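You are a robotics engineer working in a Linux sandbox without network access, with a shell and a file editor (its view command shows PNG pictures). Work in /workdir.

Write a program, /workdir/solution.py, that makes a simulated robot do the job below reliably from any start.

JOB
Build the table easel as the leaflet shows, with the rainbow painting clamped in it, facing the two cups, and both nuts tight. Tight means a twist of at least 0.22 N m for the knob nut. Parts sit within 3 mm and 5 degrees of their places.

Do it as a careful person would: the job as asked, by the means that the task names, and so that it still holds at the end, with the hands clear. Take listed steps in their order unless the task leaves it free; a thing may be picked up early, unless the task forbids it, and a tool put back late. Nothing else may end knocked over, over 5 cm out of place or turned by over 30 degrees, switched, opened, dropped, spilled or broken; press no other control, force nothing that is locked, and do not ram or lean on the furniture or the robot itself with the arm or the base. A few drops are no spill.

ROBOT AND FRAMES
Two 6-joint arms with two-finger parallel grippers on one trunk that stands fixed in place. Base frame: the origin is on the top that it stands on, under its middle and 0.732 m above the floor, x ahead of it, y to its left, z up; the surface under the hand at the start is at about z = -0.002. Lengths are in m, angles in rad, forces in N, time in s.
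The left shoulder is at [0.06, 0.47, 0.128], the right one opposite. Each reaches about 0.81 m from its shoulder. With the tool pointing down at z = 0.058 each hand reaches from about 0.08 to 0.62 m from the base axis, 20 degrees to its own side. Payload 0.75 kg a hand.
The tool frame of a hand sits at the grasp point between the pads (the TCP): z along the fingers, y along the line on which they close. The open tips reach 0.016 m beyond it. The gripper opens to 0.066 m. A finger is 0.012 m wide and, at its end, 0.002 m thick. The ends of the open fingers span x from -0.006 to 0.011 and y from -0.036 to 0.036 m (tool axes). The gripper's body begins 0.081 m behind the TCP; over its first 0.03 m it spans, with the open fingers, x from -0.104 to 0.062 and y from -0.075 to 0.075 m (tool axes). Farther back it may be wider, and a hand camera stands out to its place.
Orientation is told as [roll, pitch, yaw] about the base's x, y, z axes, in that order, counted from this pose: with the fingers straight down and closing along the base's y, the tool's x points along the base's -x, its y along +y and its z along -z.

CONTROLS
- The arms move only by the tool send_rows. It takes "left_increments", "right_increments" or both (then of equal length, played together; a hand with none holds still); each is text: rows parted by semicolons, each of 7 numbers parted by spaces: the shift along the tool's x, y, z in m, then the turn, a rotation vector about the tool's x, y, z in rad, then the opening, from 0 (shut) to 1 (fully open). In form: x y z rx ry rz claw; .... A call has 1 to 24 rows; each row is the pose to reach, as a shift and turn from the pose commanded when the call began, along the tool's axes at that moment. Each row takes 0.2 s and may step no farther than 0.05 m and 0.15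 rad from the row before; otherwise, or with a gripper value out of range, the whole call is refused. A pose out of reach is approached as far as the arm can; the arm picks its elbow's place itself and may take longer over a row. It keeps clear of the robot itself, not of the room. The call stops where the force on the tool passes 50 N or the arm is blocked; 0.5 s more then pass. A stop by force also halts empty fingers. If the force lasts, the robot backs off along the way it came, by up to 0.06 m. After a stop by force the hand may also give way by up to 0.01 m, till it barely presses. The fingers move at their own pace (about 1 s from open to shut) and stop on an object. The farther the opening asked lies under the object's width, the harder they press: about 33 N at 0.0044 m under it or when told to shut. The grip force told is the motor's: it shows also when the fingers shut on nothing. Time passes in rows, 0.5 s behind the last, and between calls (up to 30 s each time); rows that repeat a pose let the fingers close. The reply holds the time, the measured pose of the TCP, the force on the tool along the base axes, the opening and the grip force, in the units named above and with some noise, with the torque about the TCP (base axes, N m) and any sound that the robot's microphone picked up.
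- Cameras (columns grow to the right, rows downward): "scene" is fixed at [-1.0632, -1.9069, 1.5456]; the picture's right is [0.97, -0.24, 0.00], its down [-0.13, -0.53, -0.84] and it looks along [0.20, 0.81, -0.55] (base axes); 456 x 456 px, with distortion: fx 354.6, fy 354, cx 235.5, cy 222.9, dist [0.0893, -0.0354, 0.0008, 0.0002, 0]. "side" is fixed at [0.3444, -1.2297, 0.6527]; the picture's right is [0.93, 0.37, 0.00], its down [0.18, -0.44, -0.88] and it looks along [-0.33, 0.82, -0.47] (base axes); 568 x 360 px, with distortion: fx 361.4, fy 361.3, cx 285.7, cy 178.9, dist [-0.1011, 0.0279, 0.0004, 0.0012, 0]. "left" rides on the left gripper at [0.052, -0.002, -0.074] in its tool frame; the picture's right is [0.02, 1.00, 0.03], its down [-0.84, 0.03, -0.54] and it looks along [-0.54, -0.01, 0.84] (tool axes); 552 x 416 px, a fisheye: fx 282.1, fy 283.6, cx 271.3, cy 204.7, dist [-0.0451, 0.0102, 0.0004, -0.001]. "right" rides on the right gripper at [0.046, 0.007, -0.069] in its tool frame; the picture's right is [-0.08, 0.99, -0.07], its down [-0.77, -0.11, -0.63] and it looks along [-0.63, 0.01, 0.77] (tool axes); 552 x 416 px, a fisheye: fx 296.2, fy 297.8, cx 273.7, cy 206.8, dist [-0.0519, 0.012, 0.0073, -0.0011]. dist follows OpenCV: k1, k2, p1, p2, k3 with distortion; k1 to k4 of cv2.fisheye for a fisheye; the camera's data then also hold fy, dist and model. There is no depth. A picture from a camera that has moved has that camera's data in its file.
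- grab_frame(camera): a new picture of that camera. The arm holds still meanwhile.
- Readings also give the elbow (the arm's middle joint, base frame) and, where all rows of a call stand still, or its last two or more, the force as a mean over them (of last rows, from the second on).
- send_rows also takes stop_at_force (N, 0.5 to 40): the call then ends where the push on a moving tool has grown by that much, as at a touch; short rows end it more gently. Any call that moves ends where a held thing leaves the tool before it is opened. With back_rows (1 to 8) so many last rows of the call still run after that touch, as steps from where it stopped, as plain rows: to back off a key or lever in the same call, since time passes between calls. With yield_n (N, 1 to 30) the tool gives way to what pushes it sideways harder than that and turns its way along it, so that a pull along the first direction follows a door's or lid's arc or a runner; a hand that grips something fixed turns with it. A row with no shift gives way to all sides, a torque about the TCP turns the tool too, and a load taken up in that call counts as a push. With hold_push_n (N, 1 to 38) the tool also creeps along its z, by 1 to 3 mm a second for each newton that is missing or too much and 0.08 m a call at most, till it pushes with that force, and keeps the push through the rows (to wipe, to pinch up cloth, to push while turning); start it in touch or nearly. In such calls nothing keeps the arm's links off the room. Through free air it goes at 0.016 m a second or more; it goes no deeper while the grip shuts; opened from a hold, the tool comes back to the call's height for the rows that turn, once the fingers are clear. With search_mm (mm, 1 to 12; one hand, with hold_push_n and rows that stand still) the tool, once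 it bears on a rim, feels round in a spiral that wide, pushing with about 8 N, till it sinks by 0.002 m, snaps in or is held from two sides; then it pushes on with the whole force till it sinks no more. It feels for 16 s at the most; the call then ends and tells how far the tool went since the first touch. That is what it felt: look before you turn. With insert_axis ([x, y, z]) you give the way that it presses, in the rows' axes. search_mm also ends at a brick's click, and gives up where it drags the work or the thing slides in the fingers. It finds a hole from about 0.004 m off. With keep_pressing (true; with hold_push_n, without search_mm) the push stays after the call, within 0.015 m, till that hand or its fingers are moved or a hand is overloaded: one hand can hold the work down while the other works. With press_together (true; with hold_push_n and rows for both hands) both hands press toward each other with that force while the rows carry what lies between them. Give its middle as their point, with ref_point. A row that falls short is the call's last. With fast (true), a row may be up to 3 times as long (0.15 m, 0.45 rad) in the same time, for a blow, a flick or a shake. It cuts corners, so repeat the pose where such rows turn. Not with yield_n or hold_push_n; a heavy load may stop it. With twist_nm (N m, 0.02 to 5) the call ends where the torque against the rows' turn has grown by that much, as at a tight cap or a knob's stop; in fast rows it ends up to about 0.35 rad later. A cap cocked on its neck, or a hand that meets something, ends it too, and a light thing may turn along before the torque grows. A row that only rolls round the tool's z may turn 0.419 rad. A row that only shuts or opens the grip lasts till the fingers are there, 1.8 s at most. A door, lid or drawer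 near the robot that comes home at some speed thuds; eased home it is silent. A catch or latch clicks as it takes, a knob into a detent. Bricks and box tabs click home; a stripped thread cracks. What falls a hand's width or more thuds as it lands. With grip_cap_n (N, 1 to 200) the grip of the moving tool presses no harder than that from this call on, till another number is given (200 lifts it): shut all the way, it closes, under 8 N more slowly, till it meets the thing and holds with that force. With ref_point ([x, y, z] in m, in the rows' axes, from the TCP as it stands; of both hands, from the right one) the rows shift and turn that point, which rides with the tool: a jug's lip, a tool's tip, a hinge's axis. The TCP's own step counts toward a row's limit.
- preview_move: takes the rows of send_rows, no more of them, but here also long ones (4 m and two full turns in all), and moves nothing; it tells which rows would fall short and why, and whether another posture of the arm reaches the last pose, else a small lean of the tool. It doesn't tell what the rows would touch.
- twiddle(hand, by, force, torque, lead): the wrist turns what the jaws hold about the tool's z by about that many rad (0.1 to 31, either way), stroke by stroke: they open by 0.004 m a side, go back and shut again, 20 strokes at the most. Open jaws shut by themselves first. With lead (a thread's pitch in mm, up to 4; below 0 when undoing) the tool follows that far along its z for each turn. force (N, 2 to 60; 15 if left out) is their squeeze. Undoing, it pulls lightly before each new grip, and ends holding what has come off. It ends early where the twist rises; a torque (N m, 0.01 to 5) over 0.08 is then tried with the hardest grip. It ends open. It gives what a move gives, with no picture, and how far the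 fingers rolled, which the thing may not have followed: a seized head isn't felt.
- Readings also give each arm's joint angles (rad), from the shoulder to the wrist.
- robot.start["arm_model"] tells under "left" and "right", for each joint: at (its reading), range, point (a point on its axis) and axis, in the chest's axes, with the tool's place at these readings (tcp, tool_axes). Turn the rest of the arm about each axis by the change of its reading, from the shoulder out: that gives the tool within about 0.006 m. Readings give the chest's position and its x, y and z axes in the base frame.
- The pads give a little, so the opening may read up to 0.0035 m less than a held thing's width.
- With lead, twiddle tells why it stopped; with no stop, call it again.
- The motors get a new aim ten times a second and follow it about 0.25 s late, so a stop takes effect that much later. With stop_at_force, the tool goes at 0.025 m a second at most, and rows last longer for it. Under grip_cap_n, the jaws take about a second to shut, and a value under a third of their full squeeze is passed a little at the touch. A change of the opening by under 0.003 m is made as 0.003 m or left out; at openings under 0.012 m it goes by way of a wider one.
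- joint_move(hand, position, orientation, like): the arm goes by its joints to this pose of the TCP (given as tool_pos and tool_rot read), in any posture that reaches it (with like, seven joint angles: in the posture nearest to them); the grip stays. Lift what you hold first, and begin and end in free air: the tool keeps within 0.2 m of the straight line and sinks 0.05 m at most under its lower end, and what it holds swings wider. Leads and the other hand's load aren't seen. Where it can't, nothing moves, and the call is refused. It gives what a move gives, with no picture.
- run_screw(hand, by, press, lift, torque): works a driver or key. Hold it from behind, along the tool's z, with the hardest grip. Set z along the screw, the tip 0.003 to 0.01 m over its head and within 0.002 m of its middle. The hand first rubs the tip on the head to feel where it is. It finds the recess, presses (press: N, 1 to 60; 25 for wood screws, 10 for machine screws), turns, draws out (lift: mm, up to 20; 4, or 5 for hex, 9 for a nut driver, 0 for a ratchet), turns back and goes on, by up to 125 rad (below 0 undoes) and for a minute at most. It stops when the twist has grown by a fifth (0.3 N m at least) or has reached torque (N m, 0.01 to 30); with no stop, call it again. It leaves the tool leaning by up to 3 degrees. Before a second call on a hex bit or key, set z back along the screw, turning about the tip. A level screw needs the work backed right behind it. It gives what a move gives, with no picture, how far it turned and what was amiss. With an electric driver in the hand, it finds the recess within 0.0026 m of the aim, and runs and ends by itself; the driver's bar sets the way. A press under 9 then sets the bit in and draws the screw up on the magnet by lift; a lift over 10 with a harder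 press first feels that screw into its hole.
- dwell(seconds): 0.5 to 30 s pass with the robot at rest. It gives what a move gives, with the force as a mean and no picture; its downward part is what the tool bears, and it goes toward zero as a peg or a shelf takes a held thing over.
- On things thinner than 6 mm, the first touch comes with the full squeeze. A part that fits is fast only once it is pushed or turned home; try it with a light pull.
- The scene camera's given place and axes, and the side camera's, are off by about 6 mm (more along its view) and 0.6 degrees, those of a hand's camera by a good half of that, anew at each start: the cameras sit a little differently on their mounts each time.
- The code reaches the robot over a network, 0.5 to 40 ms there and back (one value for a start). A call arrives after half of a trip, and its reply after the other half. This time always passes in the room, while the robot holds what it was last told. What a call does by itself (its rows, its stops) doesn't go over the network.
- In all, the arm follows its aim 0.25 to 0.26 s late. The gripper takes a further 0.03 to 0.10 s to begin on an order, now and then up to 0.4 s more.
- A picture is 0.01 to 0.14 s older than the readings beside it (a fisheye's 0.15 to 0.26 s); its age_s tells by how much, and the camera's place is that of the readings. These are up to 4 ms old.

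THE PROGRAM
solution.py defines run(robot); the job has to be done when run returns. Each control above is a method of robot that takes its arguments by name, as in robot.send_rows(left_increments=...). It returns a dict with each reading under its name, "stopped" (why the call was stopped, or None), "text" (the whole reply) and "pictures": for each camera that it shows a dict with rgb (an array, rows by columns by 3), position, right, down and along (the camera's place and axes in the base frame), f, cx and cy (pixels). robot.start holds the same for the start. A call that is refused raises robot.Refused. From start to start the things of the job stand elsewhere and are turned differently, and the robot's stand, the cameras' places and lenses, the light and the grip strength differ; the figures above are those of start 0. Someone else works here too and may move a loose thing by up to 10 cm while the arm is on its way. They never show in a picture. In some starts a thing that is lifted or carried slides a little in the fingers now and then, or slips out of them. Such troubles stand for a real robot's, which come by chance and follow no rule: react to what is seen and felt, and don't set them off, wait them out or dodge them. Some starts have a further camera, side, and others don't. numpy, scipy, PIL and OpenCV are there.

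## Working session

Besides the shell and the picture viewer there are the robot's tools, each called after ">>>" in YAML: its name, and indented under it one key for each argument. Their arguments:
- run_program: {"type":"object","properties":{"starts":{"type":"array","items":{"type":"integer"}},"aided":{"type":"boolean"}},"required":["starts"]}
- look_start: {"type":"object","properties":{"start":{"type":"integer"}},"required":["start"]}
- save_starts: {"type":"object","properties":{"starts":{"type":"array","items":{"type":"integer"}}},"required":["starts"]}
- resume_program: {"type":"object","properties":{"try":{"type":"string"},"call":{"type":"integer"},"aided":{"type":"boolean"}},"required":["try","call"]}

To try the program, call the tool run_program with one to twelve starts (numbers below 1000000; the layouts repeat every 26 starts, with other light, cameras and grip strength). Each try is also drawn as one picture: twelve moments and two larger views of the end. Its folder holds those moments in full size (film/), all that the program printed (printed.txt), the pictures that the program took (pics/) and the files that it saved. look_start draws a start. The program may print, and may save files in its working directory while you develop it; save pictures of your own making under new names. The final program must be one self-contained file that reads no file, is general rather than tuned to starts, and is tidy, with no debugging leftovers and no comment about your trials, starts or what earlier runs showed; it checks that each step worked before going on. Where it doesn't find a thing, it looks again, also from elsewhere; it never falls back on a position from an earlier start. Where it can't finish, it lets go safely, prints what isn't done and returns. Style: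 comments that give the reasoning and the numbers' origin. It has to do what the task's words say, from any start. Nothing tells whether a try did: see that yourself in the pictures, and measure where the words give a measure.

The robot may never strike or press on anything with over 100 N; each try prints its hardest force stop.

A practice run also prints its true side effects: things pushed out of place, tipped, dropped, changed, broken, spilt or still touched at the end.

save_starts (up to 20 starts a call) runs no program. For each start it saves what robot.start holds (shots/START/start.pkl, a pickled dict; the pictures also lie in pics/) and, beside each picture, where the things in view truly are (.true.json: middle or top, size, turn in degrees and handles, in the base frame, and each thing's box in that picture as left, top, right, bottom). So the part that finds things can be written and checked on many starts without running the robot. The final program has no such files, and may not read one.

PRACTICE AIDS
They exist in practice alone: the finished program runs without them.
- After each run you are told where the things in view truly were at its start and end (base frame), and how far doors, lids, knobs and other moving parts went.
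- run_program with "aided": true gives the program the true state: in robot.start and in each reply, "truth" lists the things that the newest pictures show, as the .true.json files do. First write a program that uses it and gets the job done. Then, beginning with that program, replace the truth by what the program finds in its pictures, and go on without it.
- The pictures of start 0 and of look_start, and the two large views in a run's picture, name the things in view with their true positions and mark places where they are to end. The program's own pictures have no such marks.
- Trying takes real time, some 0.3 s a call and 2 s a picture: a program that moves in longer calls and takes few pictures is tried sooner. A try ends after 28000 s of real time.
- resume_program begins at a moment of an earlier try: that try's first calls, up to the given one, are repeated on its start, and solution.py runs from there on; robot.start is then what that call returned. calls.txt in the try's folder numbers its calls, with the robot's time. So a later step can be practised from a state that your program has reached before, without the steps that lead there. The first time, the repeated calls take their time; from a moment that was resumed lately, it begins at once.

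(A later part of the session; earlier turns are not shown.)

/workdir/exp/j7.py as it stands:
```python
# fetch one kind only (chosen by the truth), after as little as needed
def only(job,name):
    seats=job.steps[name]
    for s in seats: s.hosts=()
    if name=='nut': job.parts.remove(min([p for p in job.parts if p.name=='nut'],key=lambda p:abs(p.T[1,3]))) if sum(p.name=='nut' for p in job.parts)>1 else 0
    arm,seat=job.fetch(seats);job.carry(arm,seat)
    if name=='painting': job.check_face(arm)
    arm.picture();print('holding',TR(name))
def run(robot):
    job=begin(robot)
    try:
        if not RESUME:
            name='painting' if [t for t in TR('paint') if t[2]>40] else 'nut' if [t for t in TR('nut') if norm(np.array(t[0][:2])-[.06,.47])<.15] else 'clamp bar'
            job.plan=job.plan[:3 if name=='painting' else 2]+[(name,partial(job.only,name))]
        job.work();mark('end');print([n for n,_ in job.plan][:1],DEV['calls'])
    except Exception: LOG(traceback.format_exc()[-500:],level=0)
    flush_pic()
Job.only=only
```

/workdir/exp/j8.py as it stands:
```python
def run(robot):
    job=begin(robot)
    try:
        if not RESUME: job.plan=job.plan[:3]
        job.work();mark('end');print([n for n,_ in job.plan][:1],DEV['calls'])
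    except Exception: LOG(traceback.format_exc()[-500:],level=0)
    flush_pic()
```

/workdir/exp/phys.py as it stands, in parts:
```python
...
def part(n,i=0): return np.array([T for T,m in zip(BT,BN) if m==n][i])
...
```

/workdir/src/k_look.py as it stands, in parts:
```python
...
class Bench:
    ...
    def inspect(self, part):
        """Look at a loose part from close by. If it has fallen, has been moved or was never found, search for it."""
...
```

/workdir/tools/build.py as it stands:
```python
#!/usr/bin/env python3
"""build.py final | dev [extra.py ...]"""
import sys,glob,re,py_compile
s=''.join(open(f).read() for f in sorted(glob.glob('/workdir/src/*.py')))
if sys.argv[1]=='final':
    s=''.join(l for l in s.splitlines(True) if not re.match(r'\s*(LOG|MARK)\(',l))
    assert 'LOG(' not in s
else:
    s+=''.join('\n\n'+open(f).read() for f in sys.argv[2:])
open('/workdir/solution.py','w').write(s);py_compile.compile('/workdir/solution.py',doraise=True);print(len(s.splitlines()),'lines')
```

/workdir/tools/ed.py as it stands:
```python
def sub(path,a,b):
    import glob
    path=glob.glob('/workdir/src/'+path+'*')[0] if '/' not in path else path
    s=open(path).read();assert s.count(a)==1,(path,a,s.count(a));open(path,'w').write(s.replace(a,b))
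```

```bash
cd /workdir && cat tools/plan.py; ls runs/046_start8/st | grep c; tools/py tools/plan.py 046_start8:63 046_start8:412
```

```text
"""plan.py RUN:CALL ... : top view of the believed table"""
from off import *
def top(job,f=4,extra=()):
    g=job.ground;G=g.gaps(g.clutter,job.belief.fixed)
    im=np.where(G[...,None]<=0,np.uint8([120,90,60]),np.uint8(255));im=cv2.resize(im,None,fx=f,fy=f,interpolation=0)
    lo=g.chart.grid[0,0]
    for P,c in [(p.body.world(p.shape.points),(255,0,0) if p.name=='painting' else (0,130,0)) for p in job.parts if p.known]+[(e,(0,0,255)) for e in extra]:
        for p in (P[:,:2]-lo)/g.chart.cell*f+f/2: cv2.circle(im,(int(p[1]),int(p[0])),0,c,-1)
    return im[:150*f,110*f:275*f].copy()
if __name__=='__main__': sheet([top(ck(a.split(':')[0],int(a.split(':')[1]))) for a in sys.argv[1:]],3,labels=sys.argv[1:])
c0000.pkl
c0063.pkl
c0412.pkl
```

View /workdir/tmp/a.png

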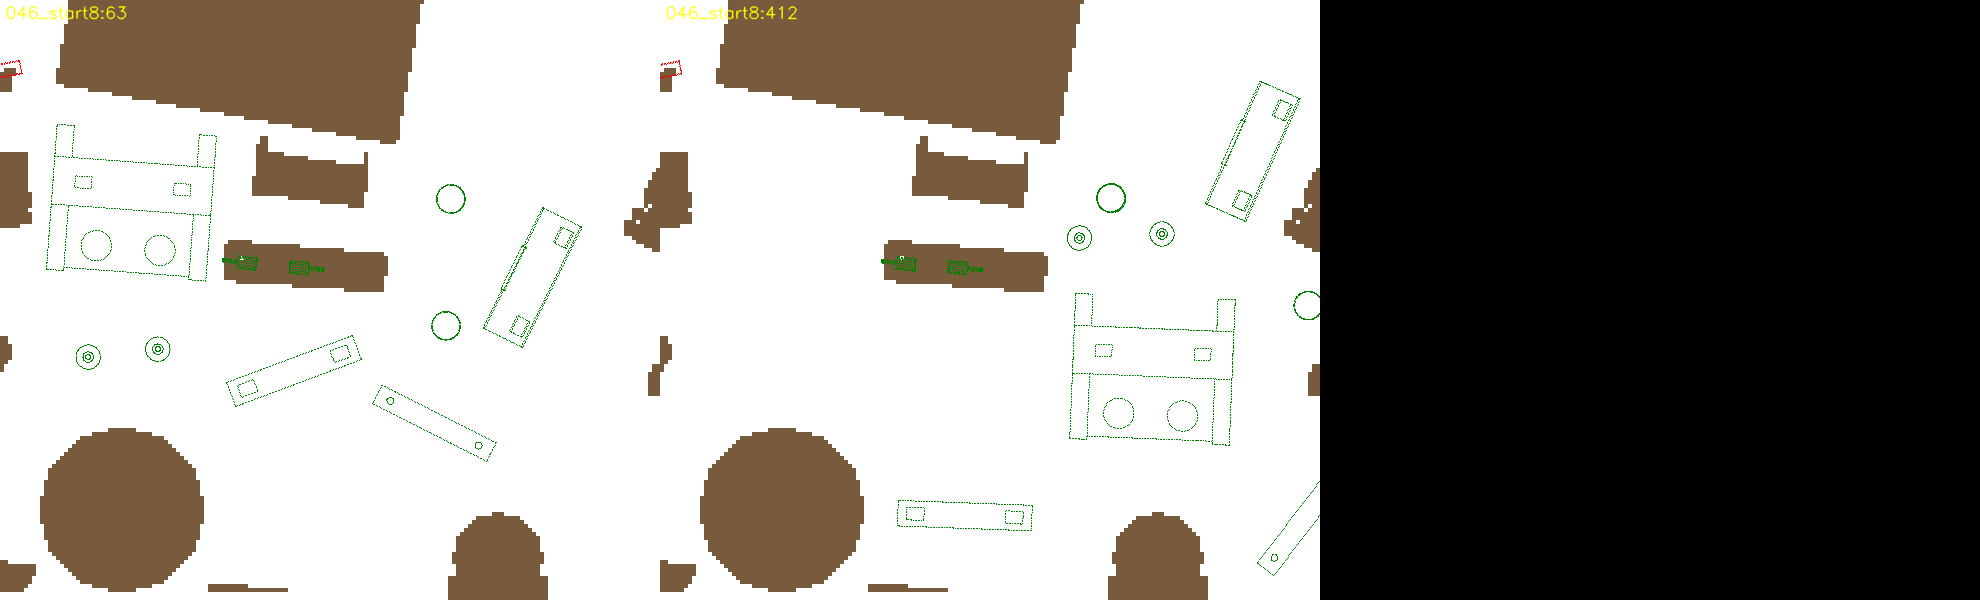

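```bash
cd /workdir && cat > tmp/e.py <<'EOF'
from ed import sub
sub('j_','''    @property
    def T(self):
        if not self.hosts:
''','''    @property
    def hosts(self):
        return [seat for seat in self.below if seat.part]

    @property
    def T(self):
        if not self.hosts:
''')
sub('j_','self.length, self.narrows, self.hosts, self.local_way','self.length, self.narrows, self.below, self.local_way')
sub('g_','BENCH = (-0.05, -0.75), (0.76, 0.72)','BENCH = (-0.05, -0.82), (0.76, 0.82)')
sub('m_','''        for _ in range(12):
            off = self.mis''','''        for _ in range(12):
            if self.base.missed:
                self.inspect(self.base)
            off = self.mis''')
sub('m_','''                part.missed = True
''','')
sub('m_','''                self.setbacks += 1
''','''                self.setbacks += 1
                self.base.missed = True      # it may have been moved, and everything else goes by it
''')
EOF
tools/py tmp/e.py; grep -n "hosts" src/*.py exp/j7.py | cut -c1-170; sed -i 's/110\*f:275\*f/124*f:289*f/' tools/plan.py; python3 tools/build.py dev tools/hooks.py exp/j8.py
```

```text
src/j_plan.py:106:    toward the easel's back to aim in it. hosts are the seats of the parts that its guides meet (without any,
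src/j_plan.py:107:    that is the base). The uprights stand loosely and lean, and each seat goes along with its hosts.
src/j_plan.py:110:    def __init__(self, base, name, place, depth, narrows, hosts=(), way=-Z, R=None, play=0.6, thread=0):
src/j_plan.py:112:        self.length, self.narrows, self.below, self.local_way = depth * MM, np.array(narrows) * MM, hosts, way
src/j_plan.py:132:    def hosts(self):
src/j_plan.py:137:        if not self.hosts:
src/j_plan.py:140:        real = np.array([apply(host.part.T @ inv(host.ideal), point) for host, point in zip(self.hosts, ideal)])
src/j_plan.py:145:        if not self.hosts:
src/j_plan.py:147:        moves = np.array([twists(shift(*-point))[:3] @ (host.part.jacobian() - J) for host, point in zip(self.hosts, points)])
src/l_hand.py:219:        for point, host in zip(seat.guides(seat.before(seat.depth)), [host.part for host in seat.hosts] or [self.base]):
exp/j7.py:4:    for s in seats: s.hosts=()
2716 lines
```

```bash
cd /workdir && cat > tmp/e.py <<'EOF'
from ed import sub
sub('j_','return [seat for seat in self.below if seat.part]','return self.below if all(seat.part for seat in self.below) else []')
EOF
tools/py tmp/e.py; python3 tools/build.py dev tools/hooks.py exp/j8.py
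```

```text
2716 lines
```

>>> run_program:
  starts: [112,114,124,10,20,36]
  aided: true

```text
start 112: the program ran to its end; ended at 2152 s after 1599 calls; force stops 0; side effects: none; picture: runs/048_start112/film.png
truly, at the start (base frame, m): easel base middle [0.38, 0.09, 0.014], turned -99.0 degrees; upright middle [0.383, 0.336, 0.023], turned 163.0 degrees; upright middle [0.43, 0.343, 0.022], turned -92.0 degrees; ledge peg middle [0.264, -0.222, 0.012], turned -16.0 degrees; ledge peg middle [0.292, -0.113, 0.012], turned 172.0 degrees; foot rail middle [0.116, -0.12, 0.005], turned 89.0 degrees; ledge middle [0.248, 0.387, 0.012], turned 59.0 degrees; rainbow painting middle [0.506, 0.27, 0.009], turned -79.0 degrees; clamp bar middle [0.314, -0.449, 0.004], turned -153.0 degrees; head rail middle [0.132, -0.344, 0.003], turned 9.0 degrees; steel cup middle [0.272, -0.338, 0.011], turned 128.0 degrees; steel cup middle [0.469, -0.302, 0.011], turned -93.0 degrees; knob nut middle [0.181, -0.064, 0.004], turned 115.0 degrees; knob nut middle [0.191, 0.155, 0.004], turned -90.0 degrees; peg board middle [0.287, -0.137, 0.002], turned 74.0 degrees; clamp rest middle [0.39, -0.215, 0.003], turned -102.0 degrees
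truly, at the end (base frame, m): easel base middle [0.21, 0.02, 0.014], turned -105.0 degrees; upright middle [0.347, 0.346, 0.023], turned 119.0 degrees; upright middle [0.393, 0.342, 0.02], turned -106.0 degrees; ledge peg middle [0.264, -0.222, 0.012], turned -16.0 degrees; ledge peg middle [0.292, -0.113, 0.012], turned 172.0 degrees; foot rail middle [0.06, -0.214, 0.005], turned 57.0 degrees; ledge middle [0.248, 0.387, 0.012], turned 59.0 degrees; rainbow painting middle [0.411, -0.029, 0.005], turned -78.0 degrees; clamp bar middle [0.314, -0.449, 0.004], turned -153.0 degrees; head rail middle [0.132, -0.344, 0.003], turned 9.0 degrees; steel cup middle [0.272, -0.338, 0.011], turned 128.0 degrees; steel cup middle [0.469, -0.302, 0.011], turned -93.0 degrees; knob nut middle [0.158, -0.236, 0.004], turned 60.0 degrees; knob nut middle [0.13, 0.293, 0.004], turned -166.0 degrees; clamp rest middle [0.39, -0.215, 0.003], turned -102.0 degrees; peg board middle [0.287, -0.137, 0.002], turned 74.0 degrees
Setback (stand the painting up): no grasp of the painting suits its place.
Setback (stand the painting up): no grasp of the painting suits its place.
Setback (stand the painting up): no grasp of the painting suits its place.
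Setback (stand the painting up): no grasp of the painting suits its place.
[] 1599

start 114: the program ran to its end; ended at 1046 s after 565 calls; force stops 0; side effects: ea canvas is still touched; picture: runs/048_start114/film.png
truly, at the start (base frame, m): easel base middle [0.233, -0.053, 0.013], turned -171.0 degrees; upright middle [0.316, 0.186, 0.022], turned -169.0 degrees; upright middle [0.366, 0.203, 0.022], turned -167.0 degrees; ledge peg middle [0.15, 0.223, 0.012], turned 175.0 degrees; ledge peg middle [0.144, 0.145, 0.012], turned -4.0 degrees; foot rail middle [0.197, -0.307, 0.004], turned -44.0 degrees; ledge middle [0.34, -0.255, 0.011], turned -94.0 degrees; rainbow painting middle [0.415, 0.205, 0.025], turned -90.0 degrees; clamp bar middle [0.454, -0.272, 0.008], turned -83.0 degrees; head rail middle [0.428, -0.485, 0.002], turned -81.0 degrees; steel cup middle [0.35, -0.573, 0.011], turned -121.0 degrees; steel cup middle [0.35, -0.505, 0.011], turned 169.0 degrees; knob nut middle [0.215, 0.105, 0.003], turned -150.0 degrees; knob nut middle [0.28, 0.397, 0.003], turned -27.0 degrees; clamp rest middle [0.451, -0.252, 0.003], turned -85.0 degrees; upright board middle [0.341, 0.192, 0.004], turned -80.0 degrees
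truly, at the end (base frame, m): easel base middle [0.249, -0.035, 0.013], turned 81.0 degrees; upright middle [0.311, 0.183, 0.022], turned 178.0 degrees; upright middle [0.334, 0.201, 0.022], turned 179.0 degrees; ledge peg middle [0.144, 0.145, 0.012], turned -4.0 degrees; foot rail middle [0.197, -0.307, 0.004], turned -44.0 degrees; ledge middle [0.342, -0.344, 0.011], turned -93.0 degrees; rainbow painting middle [0.393, 0.171, 0.019], turned -91.0 degrees; clamp bar middle [0.454, -0.272, 0.008], turned -83.0 degrees; head rail middle [0.428, -0.485, 0.002], turned -81.0 degrees; steel cup middle [0.35, -0.573, 0.011], turned -121.0 degrees; steel cup middle [0.35, -0.505, 0.011], turned 169.0 degrees; knob nut middle [0.28, 0.397, 0.003], turned -27.0 degrees; upright board middle [0.336, 0.189, 0.004], turned -81.0 degrees; slotted block middle [0.505, 0.228, 0.006], turned -111.0 degrees; peg board middle [0.145, 0.144, 0.002], turned -94.0 degrees; leaflet middle [0.622, -0.117, 0.139], turned -83.0 degrees
Setback (stand the painting up): the painting is no longer where it was.
Setback (stand the painting up): the painting is no longer where it was.
Setback (stand the painting up): the painting is no longer where it was.
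Setback (stand the painting up): the painting is no longer where it was.
Setback (stand the painting up): the painting is no longer where it was.
Setback (stand the painting up): the painting is no longer where it was.
Setback (stand the painting up): the painting is no longer where it was.
Setback (stand the painting up): the painting is no longer where it was.
['stand the painting up'] 565

start 124: the program ran to its end; ended at 920 s after 592 calls; force stops 0; side effects: none; picture: runs/048_start124/film.png
truly, at the start (base frame, m): easel base middle [0.328, 0.061, 0.015], turned -67.0 degrees; upright middle [0.292, 0.394, 0.023], turned 167.0 degrees; upright middle [0.362, 0.393, 0.016], turned 130.0 degrees; ledge peg middle [0.228, 0.428, 0.013], turned 169.0 degrees; ledge peg middle [0.213, 0.348, 0.013], turned -11.0 degrees; foot rail middle [0.19, -0.288, 0.005], turned 94.0 degrees; ledge middle [0.302, -0.235, 0.013], turned -92.0 degrees; rainbow painting middle [0.456, 0.26, 0.005], turned -64.0 degrees; clamp bar middle [0.383, -0.236, 0.012], turned -86.0 degrees; head rail middle [0.569, -0.367, 0.003], turned -169.0 degrees; steel cup middle [0.344, -0.455, 0.012], turned -7.0 degrees; steel cup middle [0.206, -0.473, 0.012], turned -163.0 degrees; knob nut middle [0.14, 0.18, 0.004], turned 0.0 degrees; knob nut middle [0.15, 0.011, 0.004], turned -21.0 degrees; clamp rest middle [0.384, -0.217, 0.004], turned -91.0 degrees; leaflet middle [0.561, -0.028, 0.13], turned -90.0 degrees
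truly, at the end (base frame, m): easel base middle [0.234, -0.005, 0.015], turned -89.0 degrees; upright middle [0.292, 0.394, 0.023], turned 8.0 degrees; upright middle [0.369, 0.396, 0.007], turned 52.0 degrees; foot rail middle [0.241, -0.288, 0.005], turned -139.0 degrees; ledge middle [0.351, -0.369, 0.013], turned 167.0 degrees; rainbow painting middle [0.24, 0.173, 0.005], turned -58.0 degrees; clamp bar middle [0.383, -0.236, 0.012], turned -86.0 degrees; head rail middle [0.569, -0.367, 0.003], turned -169.0 degrees; steel cup middle [0.344, -0.455, 0.012], turned -7.0 degrees; steel cup middle [0.206, -0.473, 0.012], turned -163.0 degrees; knob nut middle [0.14, 0.18, 0.004], turned 0.0 degrees; knob nut middle [0.046, 0.231, 0.004], turned -113.0 degrees; peg board middle [0.213, 0.347, 0.003], turned -101.0 degrees; upright board middle [0.312, 0.404, 0.005], turned -97.0 degrees; slotted block middle [0.542, 0.303, 0.007], turned -65.0 degrees; leaflet middle [0.561, -0.028, 0.13], turned -90.0 degrees
Setback (stand the painting up): no grasp of the painting suits its place.
[] 592

start 10: the program ran to its end; ended at 836 s after 513 calls; force stops 0; side effects: none; picture: runs/048_start10/film.png
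truly, at the start (base frame, m): easel base middle [0.233, -0.053, 0.013], turned -171.0 degrees; upright middle [0.312, 0.185, 0.022], turned 180.0 degrees; upright middle [0.339, 0.199, 0.022], turned -142.0 degrees; ledge peg middle [0.15, 0.223, 0.012], turned 175.0 degrees; ledge peg middle [0.144, 0.145, 0.012], turned -4.0 degrees; foot rail middle [0.197, -0.307, 0.004], turned -44.0 degrees; ledge middle [0.34, -0.255, 0.011], turned -94.0 degrees; rainbow painting middle [0.413, 0.213, 0.009], turned -87.0 degrees; clamp bar middle [0.454, -0.272, 0.008], turned -84.0 degrees; head rail middle [0.428, -0.485, 0.002], turned -81.0 degrees; steel cup middle [0.35, -0.573, 0.011], turned -121.0 degrees; steel cup middle [0.35, -0.505, 0.011], turned 169.0 degrees; knob nut middle [0.215, 0.105, 0.003], turned -150.0 degrees; knob nut middle [0.28, 0.397, 0.003], turned -27.0 degrees; upright board middle [0.341, 0.192, 0.004], turned -80.0 degrees; peg board middle [0.145, 0.144, 0.002], turned -94.0 degrees
truly, at the end (base frame, m): easel base middle [0.251, -0.036, 0.013], turned 80.0 degrees; upright middle [0.297, 0.173, 0.022], turned 172.0 degrees; upright middle [0.324, 0.177, 0.022], turned -162.0 degrees; ledge peg middle [0.144, 0.145, 0.012], turned -4.0 degrees; foot rail middle [0.197, -0.307, 0.004], turned -44.0 degrees; ledge middle [0.34, -0.255, 0.011], turned -94.0 degrees; rainbow painting middle [0.424, 0.11, 0.008], turned -148.0 degrees; clamp bar middle [0.454, -0.272, 0.008], turned -84.0 degrees; head rail middle [0.428, -0.485, 0.002], turned -81.0 degrees; steel cup middle [0.35, -0.573, 0.011], turned -121.0 degrees; steel cup middle [0.35, -0.505, 0.011], turned 169.0 degrees; knob nut middle [0.215, 0.105, 0.003], turned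 -150.0 degrees; knob nut middle [0.28, 0.397, 0.003], turned -27.0 degrees; upright board middle [0.323, 0.17, 0.004], turned -100.0 degrees; slotted block middle [0.509, 0.23, 0.006], turned -96.0 degrees; peg board middle [0.145, 0.144, 0.002], turned -94.0 degrees
Setback (stand the painting up): no grasp of the painting suits its place.
[] 513

start 20: the program ran to its end; ended at 3326 s after 1836 calls; force stops 0; side effects: none; picture: runs/048_start20/film.png
truly, at the start (base frame, m): easel base middle [0.328, 0.06, 0.015], turned -67.0 degrees; upright middle [0.292, 0.394, 0.023], turned 167.0 degrees; upright middle [0.362, 0.393, 0.016], turned 125.0 degrees; ledge peg middle [0.228, 0.428, 0.013], turned 169.0 degrees; ledge peg middle [0.213, 0.348, 0.013], turned -11.0 degrees; foot rail middle [0.19, -0.288, 0.005], turned 94.0 degrees; ledge middle [0.302, -0.235, 0.013], turned -92.0 degrees; rainbow painting middle [0.459, 0.259, 0.005], turned -67.0 degrees; clamp bar middle [0.383, -0.237, 0.012], turned -86.0 degrees; head rail middle [0.569, -0.368, 0.003], turned -169.0 degrees; steel cup middle [0.344, -0.456, 0.012], turned -7.0 degrees; steel cup middle [0.206, -0.473, 0.012], turned -163.0 degrees; knob nut middle [0.14, 0.18, 0.004], turned 0.0 degrees; knob nut middle [0.15, 0.011, 0.004], turned -21.0 degrees; clamp rest middle [0.384, -0.217, 0.004], turned -91.0 degrees; leaflet middle [0.561, -0.028, 0.13], turned -90.0 degrees
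truly, at the end (base frame, m): easel base middle [0.239, 0.004, 0.015], turned -89.0 degrees; upright middle [0.286, 0.395, 0.023], turned 2.0 degrees; upright middle [0.363, 0.387, 0.007], turned 129.0 degrees; ledge peg middle [0.213, 0.348, 0.013], turned -11.0 degrees; foot rail middle [0.19, -0.288, 0.005], turned 94.0 degrees; ledge middle [0.302, -0.235, 0.013], turned -92.0 degrees; rainbow painting middle [0.38, 0.002, 0.005], turned -65.0 degrees; clamp bar middle [0.383, -0.237, 0.012], turned -86.0 degrees; head rail middle [0.569, -0.368, 0.003], turned -169.0 degrees; steel cup middle [0.344, -0.456, 0.012], turned -7.0 degrees; steel cup middle [0.206, -0.473, 0.012], turned -163.0 degrees; knob nut middle [0.14, 0.18, 0.004], turned 0.0 degrees; leaflet middle [0.567, -0.043, 0.13], turned -90.0 degrees; clamp rest middle [0.384, -0.217, 0.004], turned -91.0 degrees; top block middle [0.231, -0.587, 0.008], turned -106.0 degrees; spacer block middle [0.276, -0.688, 0.013], turned -119.0 degrees
Setback (stand the painting up): no grasp of the painting suits its place.
Setback (stand the painting up): no grasp of the painting suits its place.
Setback (stand the painting up): no grasp of the painting suits its place.
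Setback (stand the painting up): no grasp of the painting suits its place.
Setback (stand the painting up): no grasp of the painting suits its place.
Setback (stand the painting up): no grasp of the painting suits its place.
Setback (stand the painting up): no grasp of the painting suits its place.
Setback (stand the painting up): no grasp of the painting suits its place.
['stand the painting up'] 1836

start 36: the program ran to its end; ended at 937 s after 548 calls; force stops 0; side effects: ea canvas is still touched; picture: runs/048_start36/film.png
truly, at the start (base frame, m): easel base middle [0.233, -0.053, 0.013], turned -171.0 degrees; upright middle [0.316, 0.186, 0.022], turned 100.0 degrees; upright middle [0.359, 0.195, 0.022], turned 119.0 degrees; ledge peg middle [0.15, 0.223, 0.012], turned 175.0 degrees; ledge peg middle [0.144, 0.145, 0.012], turned -4.0 degrees; foot rail middle [0.197, -0.307, 0.004], turned -44.0 degrees; ledge middle [0.34, -0.255, 0.011], turned -94.0 degrees; rainbow painting middle [0.417, 0.206, 0.021], turned -88.0 degrees; clamp bar middle [0.454, -0.272, 0.008], turned -83.0 degrees; head rail middle [0.428, -0.485, 0.002], turned -81.0 degrees; steel cup middle [0.35, -0.573, 0.011], turned -121.0 degrees; steel cup middle [0.35, -0.505, 0.011], turned 169.0 degrees; knob nut middle [0.215, 0.105, 0.003], turned -150.0 degrees; knob nut middle [0.28, 0.397, 0.003], turned -27.0 degrees; upright board middle [0.341, 0.192, 0.004], turned -80.0 degrees; clamp rest middle [0.451, -0.252, 0.003], turned -85.0 degrees
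truly, at the end (base frame, m): easel base middle [0.25, -0.03, 0.013], turned 82.0 degrees; upright middle [0.303, 0.181, 0.022], turned 177.0 degrees; upright middle [0.343, 0.187, 0.022], turned 177.0 degrees; ledge peg middle [0.15, 0.223, 0.012], turned 175.0 degrees; foot rail middle [0.197, -0.307, 0.004], turned -44.0 degrees; ledge middle [0.34, -0.255, 0.011], turned -94.0 degrees; rainbow painting middle [0.402, 0.183, 0.014], turned -87.0 degrees; clamp bar middle [0.454, -0.272, 0.008], turned -83.0 degrees; head rail middle [0.428, -0.485, 0.002], turned -81.0 degrees; steel cup middle [0.35, -0.573, 0.011], turned -121.0 degrees; steel cup middle [0.35, -0.505, 0.011], turned 169.0 degrees; upright board middle [0.329, 0.186, 0.004], turned -83.0 degrees; slotted block middle [0.506, 0.228, 0.006], turned -110.0 degrees; peg board middle [0.145, 0.144, 0.002], turned -94.0 degrees; leaflet middle [0.622, -0.117, 0.139], turned -83.0 degrees; corner block middle [0.321, 0.62, 0.012], turned -107.0 degrees
Setback (stand the painting up): the painting is no longer where it was.
Setback (stand the painting up): the painting is no longer where it was.
Setback (stand the painting up): the painting is no longer where it was.
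Setback (stand the painting up): the painting is no longer where it was.
Setback (stand the painting up): the painting is no longer where it was.
Setback (stand the painting up): the painting is no longer where it was.
Setback (stand the painting up): the painting is no longer where it was.
Setback (stand the painting up): the painting is no longer where it was.
['stand the painting up'] 548
```

```bash
cd /workdir && f=runs/048_start20/log.txt; n=$(grep -n "MARK stand" $f | head -1 | cut -d: -f1); tail -n +$n $f | grep -v "  fit\|cand\|PIC" | head -75 | cut -c1-210
```

```text
1| 115 MARK stand the painting up real 328 cpu 90 clock 228.3 rss 682
1| 124 identified painting True [464.41 260.31   9.42] [0.01 1.   0.01] [([0.459, 0.259, 0.005], -67.0, 90)]
1| 126 fetch painting direct inf by table inf here inf finish 0.12283416732390043
1| 126 drag left painting [ -67.93  -38.11    0.    -77.13 -147.4     0.  ] [-0.17  0.   -0.98]
1| 132 settle 2 0.4 0.6
2| 134   glide 7.9 [-0.1 -0.8 -6.5 -2.1  0.4 -1.3] [-0.6, -0.5, 2.8]
2| 135   glide 15.9 [ -1.1  -0.2 -15.9   0.2   4.8  -1.7] [0.0, 0.6, 1.2]
2| 136   glide 23.9 [ -0.   -0.6 -22.9  -0.9   1.   -0.2] [1.0, -1.3, 2.7]
2| 137   glide 31.9 [ -0.1  -0.5 -31.3  -0.8   0.8  -1.5] [0.8, -0.4, 2.4]
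2| 138   glide 39.9 [ -0.4  -0.3 -35.9  -0.4   0.6  -0.6] [1.0, -0.4, 8.0]
2| 139   glide 41.9 [ -0.3  -0.4 -36.   -0.8  -0.3  -0.5] [0.2, 0.0, 9.6]
2| 140   glide 43.9 [ -0.3  -0.4 -36.   -1.2  -0.3  -2.5] [1.5, 0.6, 13.4]
1| 147 missing upright 0.3 False [ 2.49 -5.41]
1| 154 identified painting True [392.88 116.71   7.98] [0. 1. 0.] [([0.388, 0.116, 0.005], -64.0, 90)]
1| 154 fetch painting direct inf by table inf here inf finish 0.12272940711694214
1| 154 drag left painting [   6.04  -55.29    0.    -12.42 -116.56    0.  ] [ 0.09 -0.15 -0.98]
1| 160 settle 1 0.4 0.6
2| 162   glide 7.9 [ 0.2  0.2 -6.1 -1.1 -2.2 -2.5] [1.4, -0.9, 2.8]
2| 163   glide 15.9 [  1.   -0.3 -12.9  -3.6  -5.3  -1.5] [1.4, -0.8, 2.9]
2| 164   glide 23.9 [ -0.2  -0.1 -21.2  -2.4   0.6  -2.4] [1.7, 0.1, 2.2]
2| 165   glide 31.9 [ -0.3   0.2 -30.   -1.2   0.9  -1.2] [1.2, -0.7, 2.1]
2| 166   glide 39.9 [ -0.2  -1.  -36.1  -1.5  -0.   -2.4] [0.5, 0.0, 4.3]
2| 167   glide 41.9 [  0.5  -1.7 -36.   -5.1  -3.6  -2.2] [0.0, -0.3, 6.2]
2| 168   glide 43.9 [  0.7  -2.  -35.9  -6.5  -5.   -2.1] [0.7, -0.8, 7.6]
1| 187 identified painting True [385.9    4.55   8.2 ] [0.01 1.   0.01] [([0.38, 0.004, 0.005], -75.0, 90)]
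1| 187 fetch painting direct inf by table inf here inf finish 0.12234196233014223
1| 187 stand up right [0. 1. 0.] [-0.32  0.56 -0.77  0.4  -0.05  0.03]
1| 195 settle 2 0.6 1.2
2| 197   glide 8.1 [-0.7  1.  -7.5 -0.2 -1.6  0.1] [1.7, 0.7, 1.5]
2| 198   glide 16.1 [ -0.8   0.6 -15.2  -2.5  -2.2   3.9] [2.0, 1.1, 2.0]
2| 199   glide 24.1 [ -0.2   1.9 -22.5   3.3  -2.6   3.6] [1.2, 0.6, 2.4]
2| 200   glide 32.1 [ -0.9   1.7 -31.6  -0.4   4.9   4. ] [1.4, 1.5, 1.7]
2| 201   glide 40.1 [  0.2   2.5 -33.4   9.5   4.2  -4.8] [0.9, 0.4, 8.0]
2| 202   glide 42.1 [  0.3   2.8 -33.2  12.3   2.2  -3.3] [0.6, -0.1, 9.2]
1| 202 stand up left [1. 0. 0.] [ 0.02 -0.75 -0.66  0.37  0.08  0.02]
1| 207 settle 2 0.3 0.3
2| 209   glide 8.2 [ 2.2 -9.1 -0.3  1.1  3.4 -2.1] [-4.5, 4.9, 2.0]
2| 210   glide 16.2 [  4.  -16.4   0.2   1.3   4.2  -4.1] [-3.8, 4.7, 2.5]
2| 211   glide 24.2 [  6.5 -22.8   0.7  -0.5   0.6  -2.4] [-4.3, 3.0, 1.3]
2| 212   glide 32.2 [  8.6 -28.2  -2.1   4.6   3.   -1. ] [-6.3, 8.0, 2.0]
2| 213   glide 40.2 [ 14.4 -31.1  -2.6   4.6   4.6  13.3] [-7.8, 11.6, 2.6]
2| 214   glide 42.2 [ 15.  -31.8  -2.7   8.5   0.7  16.8] [-4.1, 10.4, 2.3]
2| 215   glide 44.2 [ 15.  -31.8  -2.7   8.5   0.7  16.8] [-3.5, 11.6, 0.4]
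1| 217   tip [-5.56  4.38 -5.27] [ 7.05  2.21 -1.06] [([0.385, -0.003, 0.005], -74.0, 90)]
1| 219   tip [-4.15  3.47 -3.3 ] [ 7.57  2.16 -1.59] [([0.385, -0.004, 0.005], -74.0, 90)]
1| 221   tip [-2.06  2.62 -0.33] [ 6.62  1.37 -1.61] [([0.384, -0.005, 0.005], -74.0, 90)]
1| 223   tip [-1.3   2.69  1.8 ] [ 7.9   1.55 -1.06] [([0.384, -0.006, 0.005], -74.0, 90)]
1| 225   tip [-0.45  3.51  3.5 ] [ 8.42  1.72 -2.62] [([0.384, -0.007, 0.005], -74.0, 90)]
1| 227   tip [-0.89  3.38  3.43] [ 7.64  1.56 -3.97] [([0.384, -0.007, 0.005], -74.0, 90)]
1| 229   tip [-1.12  4.12  4.09] [ 8.93  1.11 -4.4 ] [([0.384, -0.007, 0.005], -74.0, 90)]
1| 231   tip [-0.89  3.81  3.97] [ 8.53  1.54 -3.86] [([0.384, -0.007, 0.005], -74.0, 90)]
1| 233   tip [-0.07  4.09  4.24] [ 9.05  1.76 -5.03] [([0.384, -0.007, 0.005], -74.0, 90)]
1| 235   tip [-1.33  3.7   2.6 ] [ 8.7   1.58 -5.56] [([0.384, -0.007, 0.005], -74.0, 90)]
1| 250 identified painting True [388.97  -9.09   8.97] [0.01 1.   0.01] [([0.384, -0.007, 0.005], -74.0, 90)]
1| 268 fetch painting direct inf by table inf here inf finish 0.12292899946012581
1| 268 stand up right [0. 1. 0.] [-0.32  0.56 -0.77  0.4  -0.07  0.03]
2| 274   glide 7.8 [  0.5   1.8  -4.4   4.2 -12.6   4.2] [1.0, 0.0, 2.3]
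2| 275   glide 9.8 [ 0.   1.4 -6.6  1.8 -9.8  4.4] [1.4, 1.1, 1.7]
2| 276   glide 11.8 [-1.   0.7 -8.8 -1.8 -5.   4.4] [-0.2, 0.4, 2.7]
2| 277   glide 13.8 [ -1.4   1.9 -11.3   3.2   1.4   5.4] [0.4, 0.0, 2.6]
2| 278   glide 21.8 [ -2.    0.9 -18.   -0.8   1.9   2. ] [1.9, 0.3, 2.9]
2| 279   glide 23.8 [ -2.    1.  -20.4   0.    2.2   4.5] [1.5, 1.1, 2.7]
2| 280   glide 25.8 [ -0.2  -0.4 -22.   -0.5   1.4   1.6] [0.0, 0.4, 2.2]
2| 281   glide 27.8 [ -0.2  -0.3 -24.   -0.5   1.5   3. ] [-0.4, -0.7, 1.9]
2| 282   glide 29.8 [  0.5   0.2 -25.5   0.4   0.6  -0.2] [1.1, 0.3, 3.1]
2| 283   glide 31.8 [  0.5   0.3 -27.4   1.4   0.5   1.6] [1.9, 1.3, 2.5]
2| 284   glide 33.8 [  0.3  -0.3 -29.6  -1.4   0.1  -3.4] [1.8, 1.1, 2.9]
2| 285   glide 35.8 [ -0.2  -0.6 -32.2  -1.5   0.4  -2.1] [1.3, 1.0, 2.3]
2| 286   glide 37.8 [  0.2  -0.6 -33.3  -1.9  -0.9  -3.2] [1.0, 0.9, 2.6]
2| 287   glide 39.8 [  0.1   0.3 -34.6   5.1  -2.7   2.4] [1.5, 0.5, 3.9]
2| 288   glide 41.8 [  0.5   0.6 -34.4  10.   -3.6   1.6] [1.6, 0.4, 5.3]
2| 289   glide 43.8 [ -0.1   0.5 -34.7  10.2  -1.    0.7] [1.6, 0.4, 7.7]
1| 289 stand up left [-1. -0. -0.] [ 0.03 -0.75 -0.66  0.38  0.07  0.02]
2| 294   glide 8.0 [ 3.  -8.6  2.3 -5.   1.8  2.1] [-4.4, 5.2, 1.2]
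2| 295   glide 16.0 [  3.7 -17.3   0.5   2.9   1.4   2.3] [-3.9, 4.1, 1.3]
```

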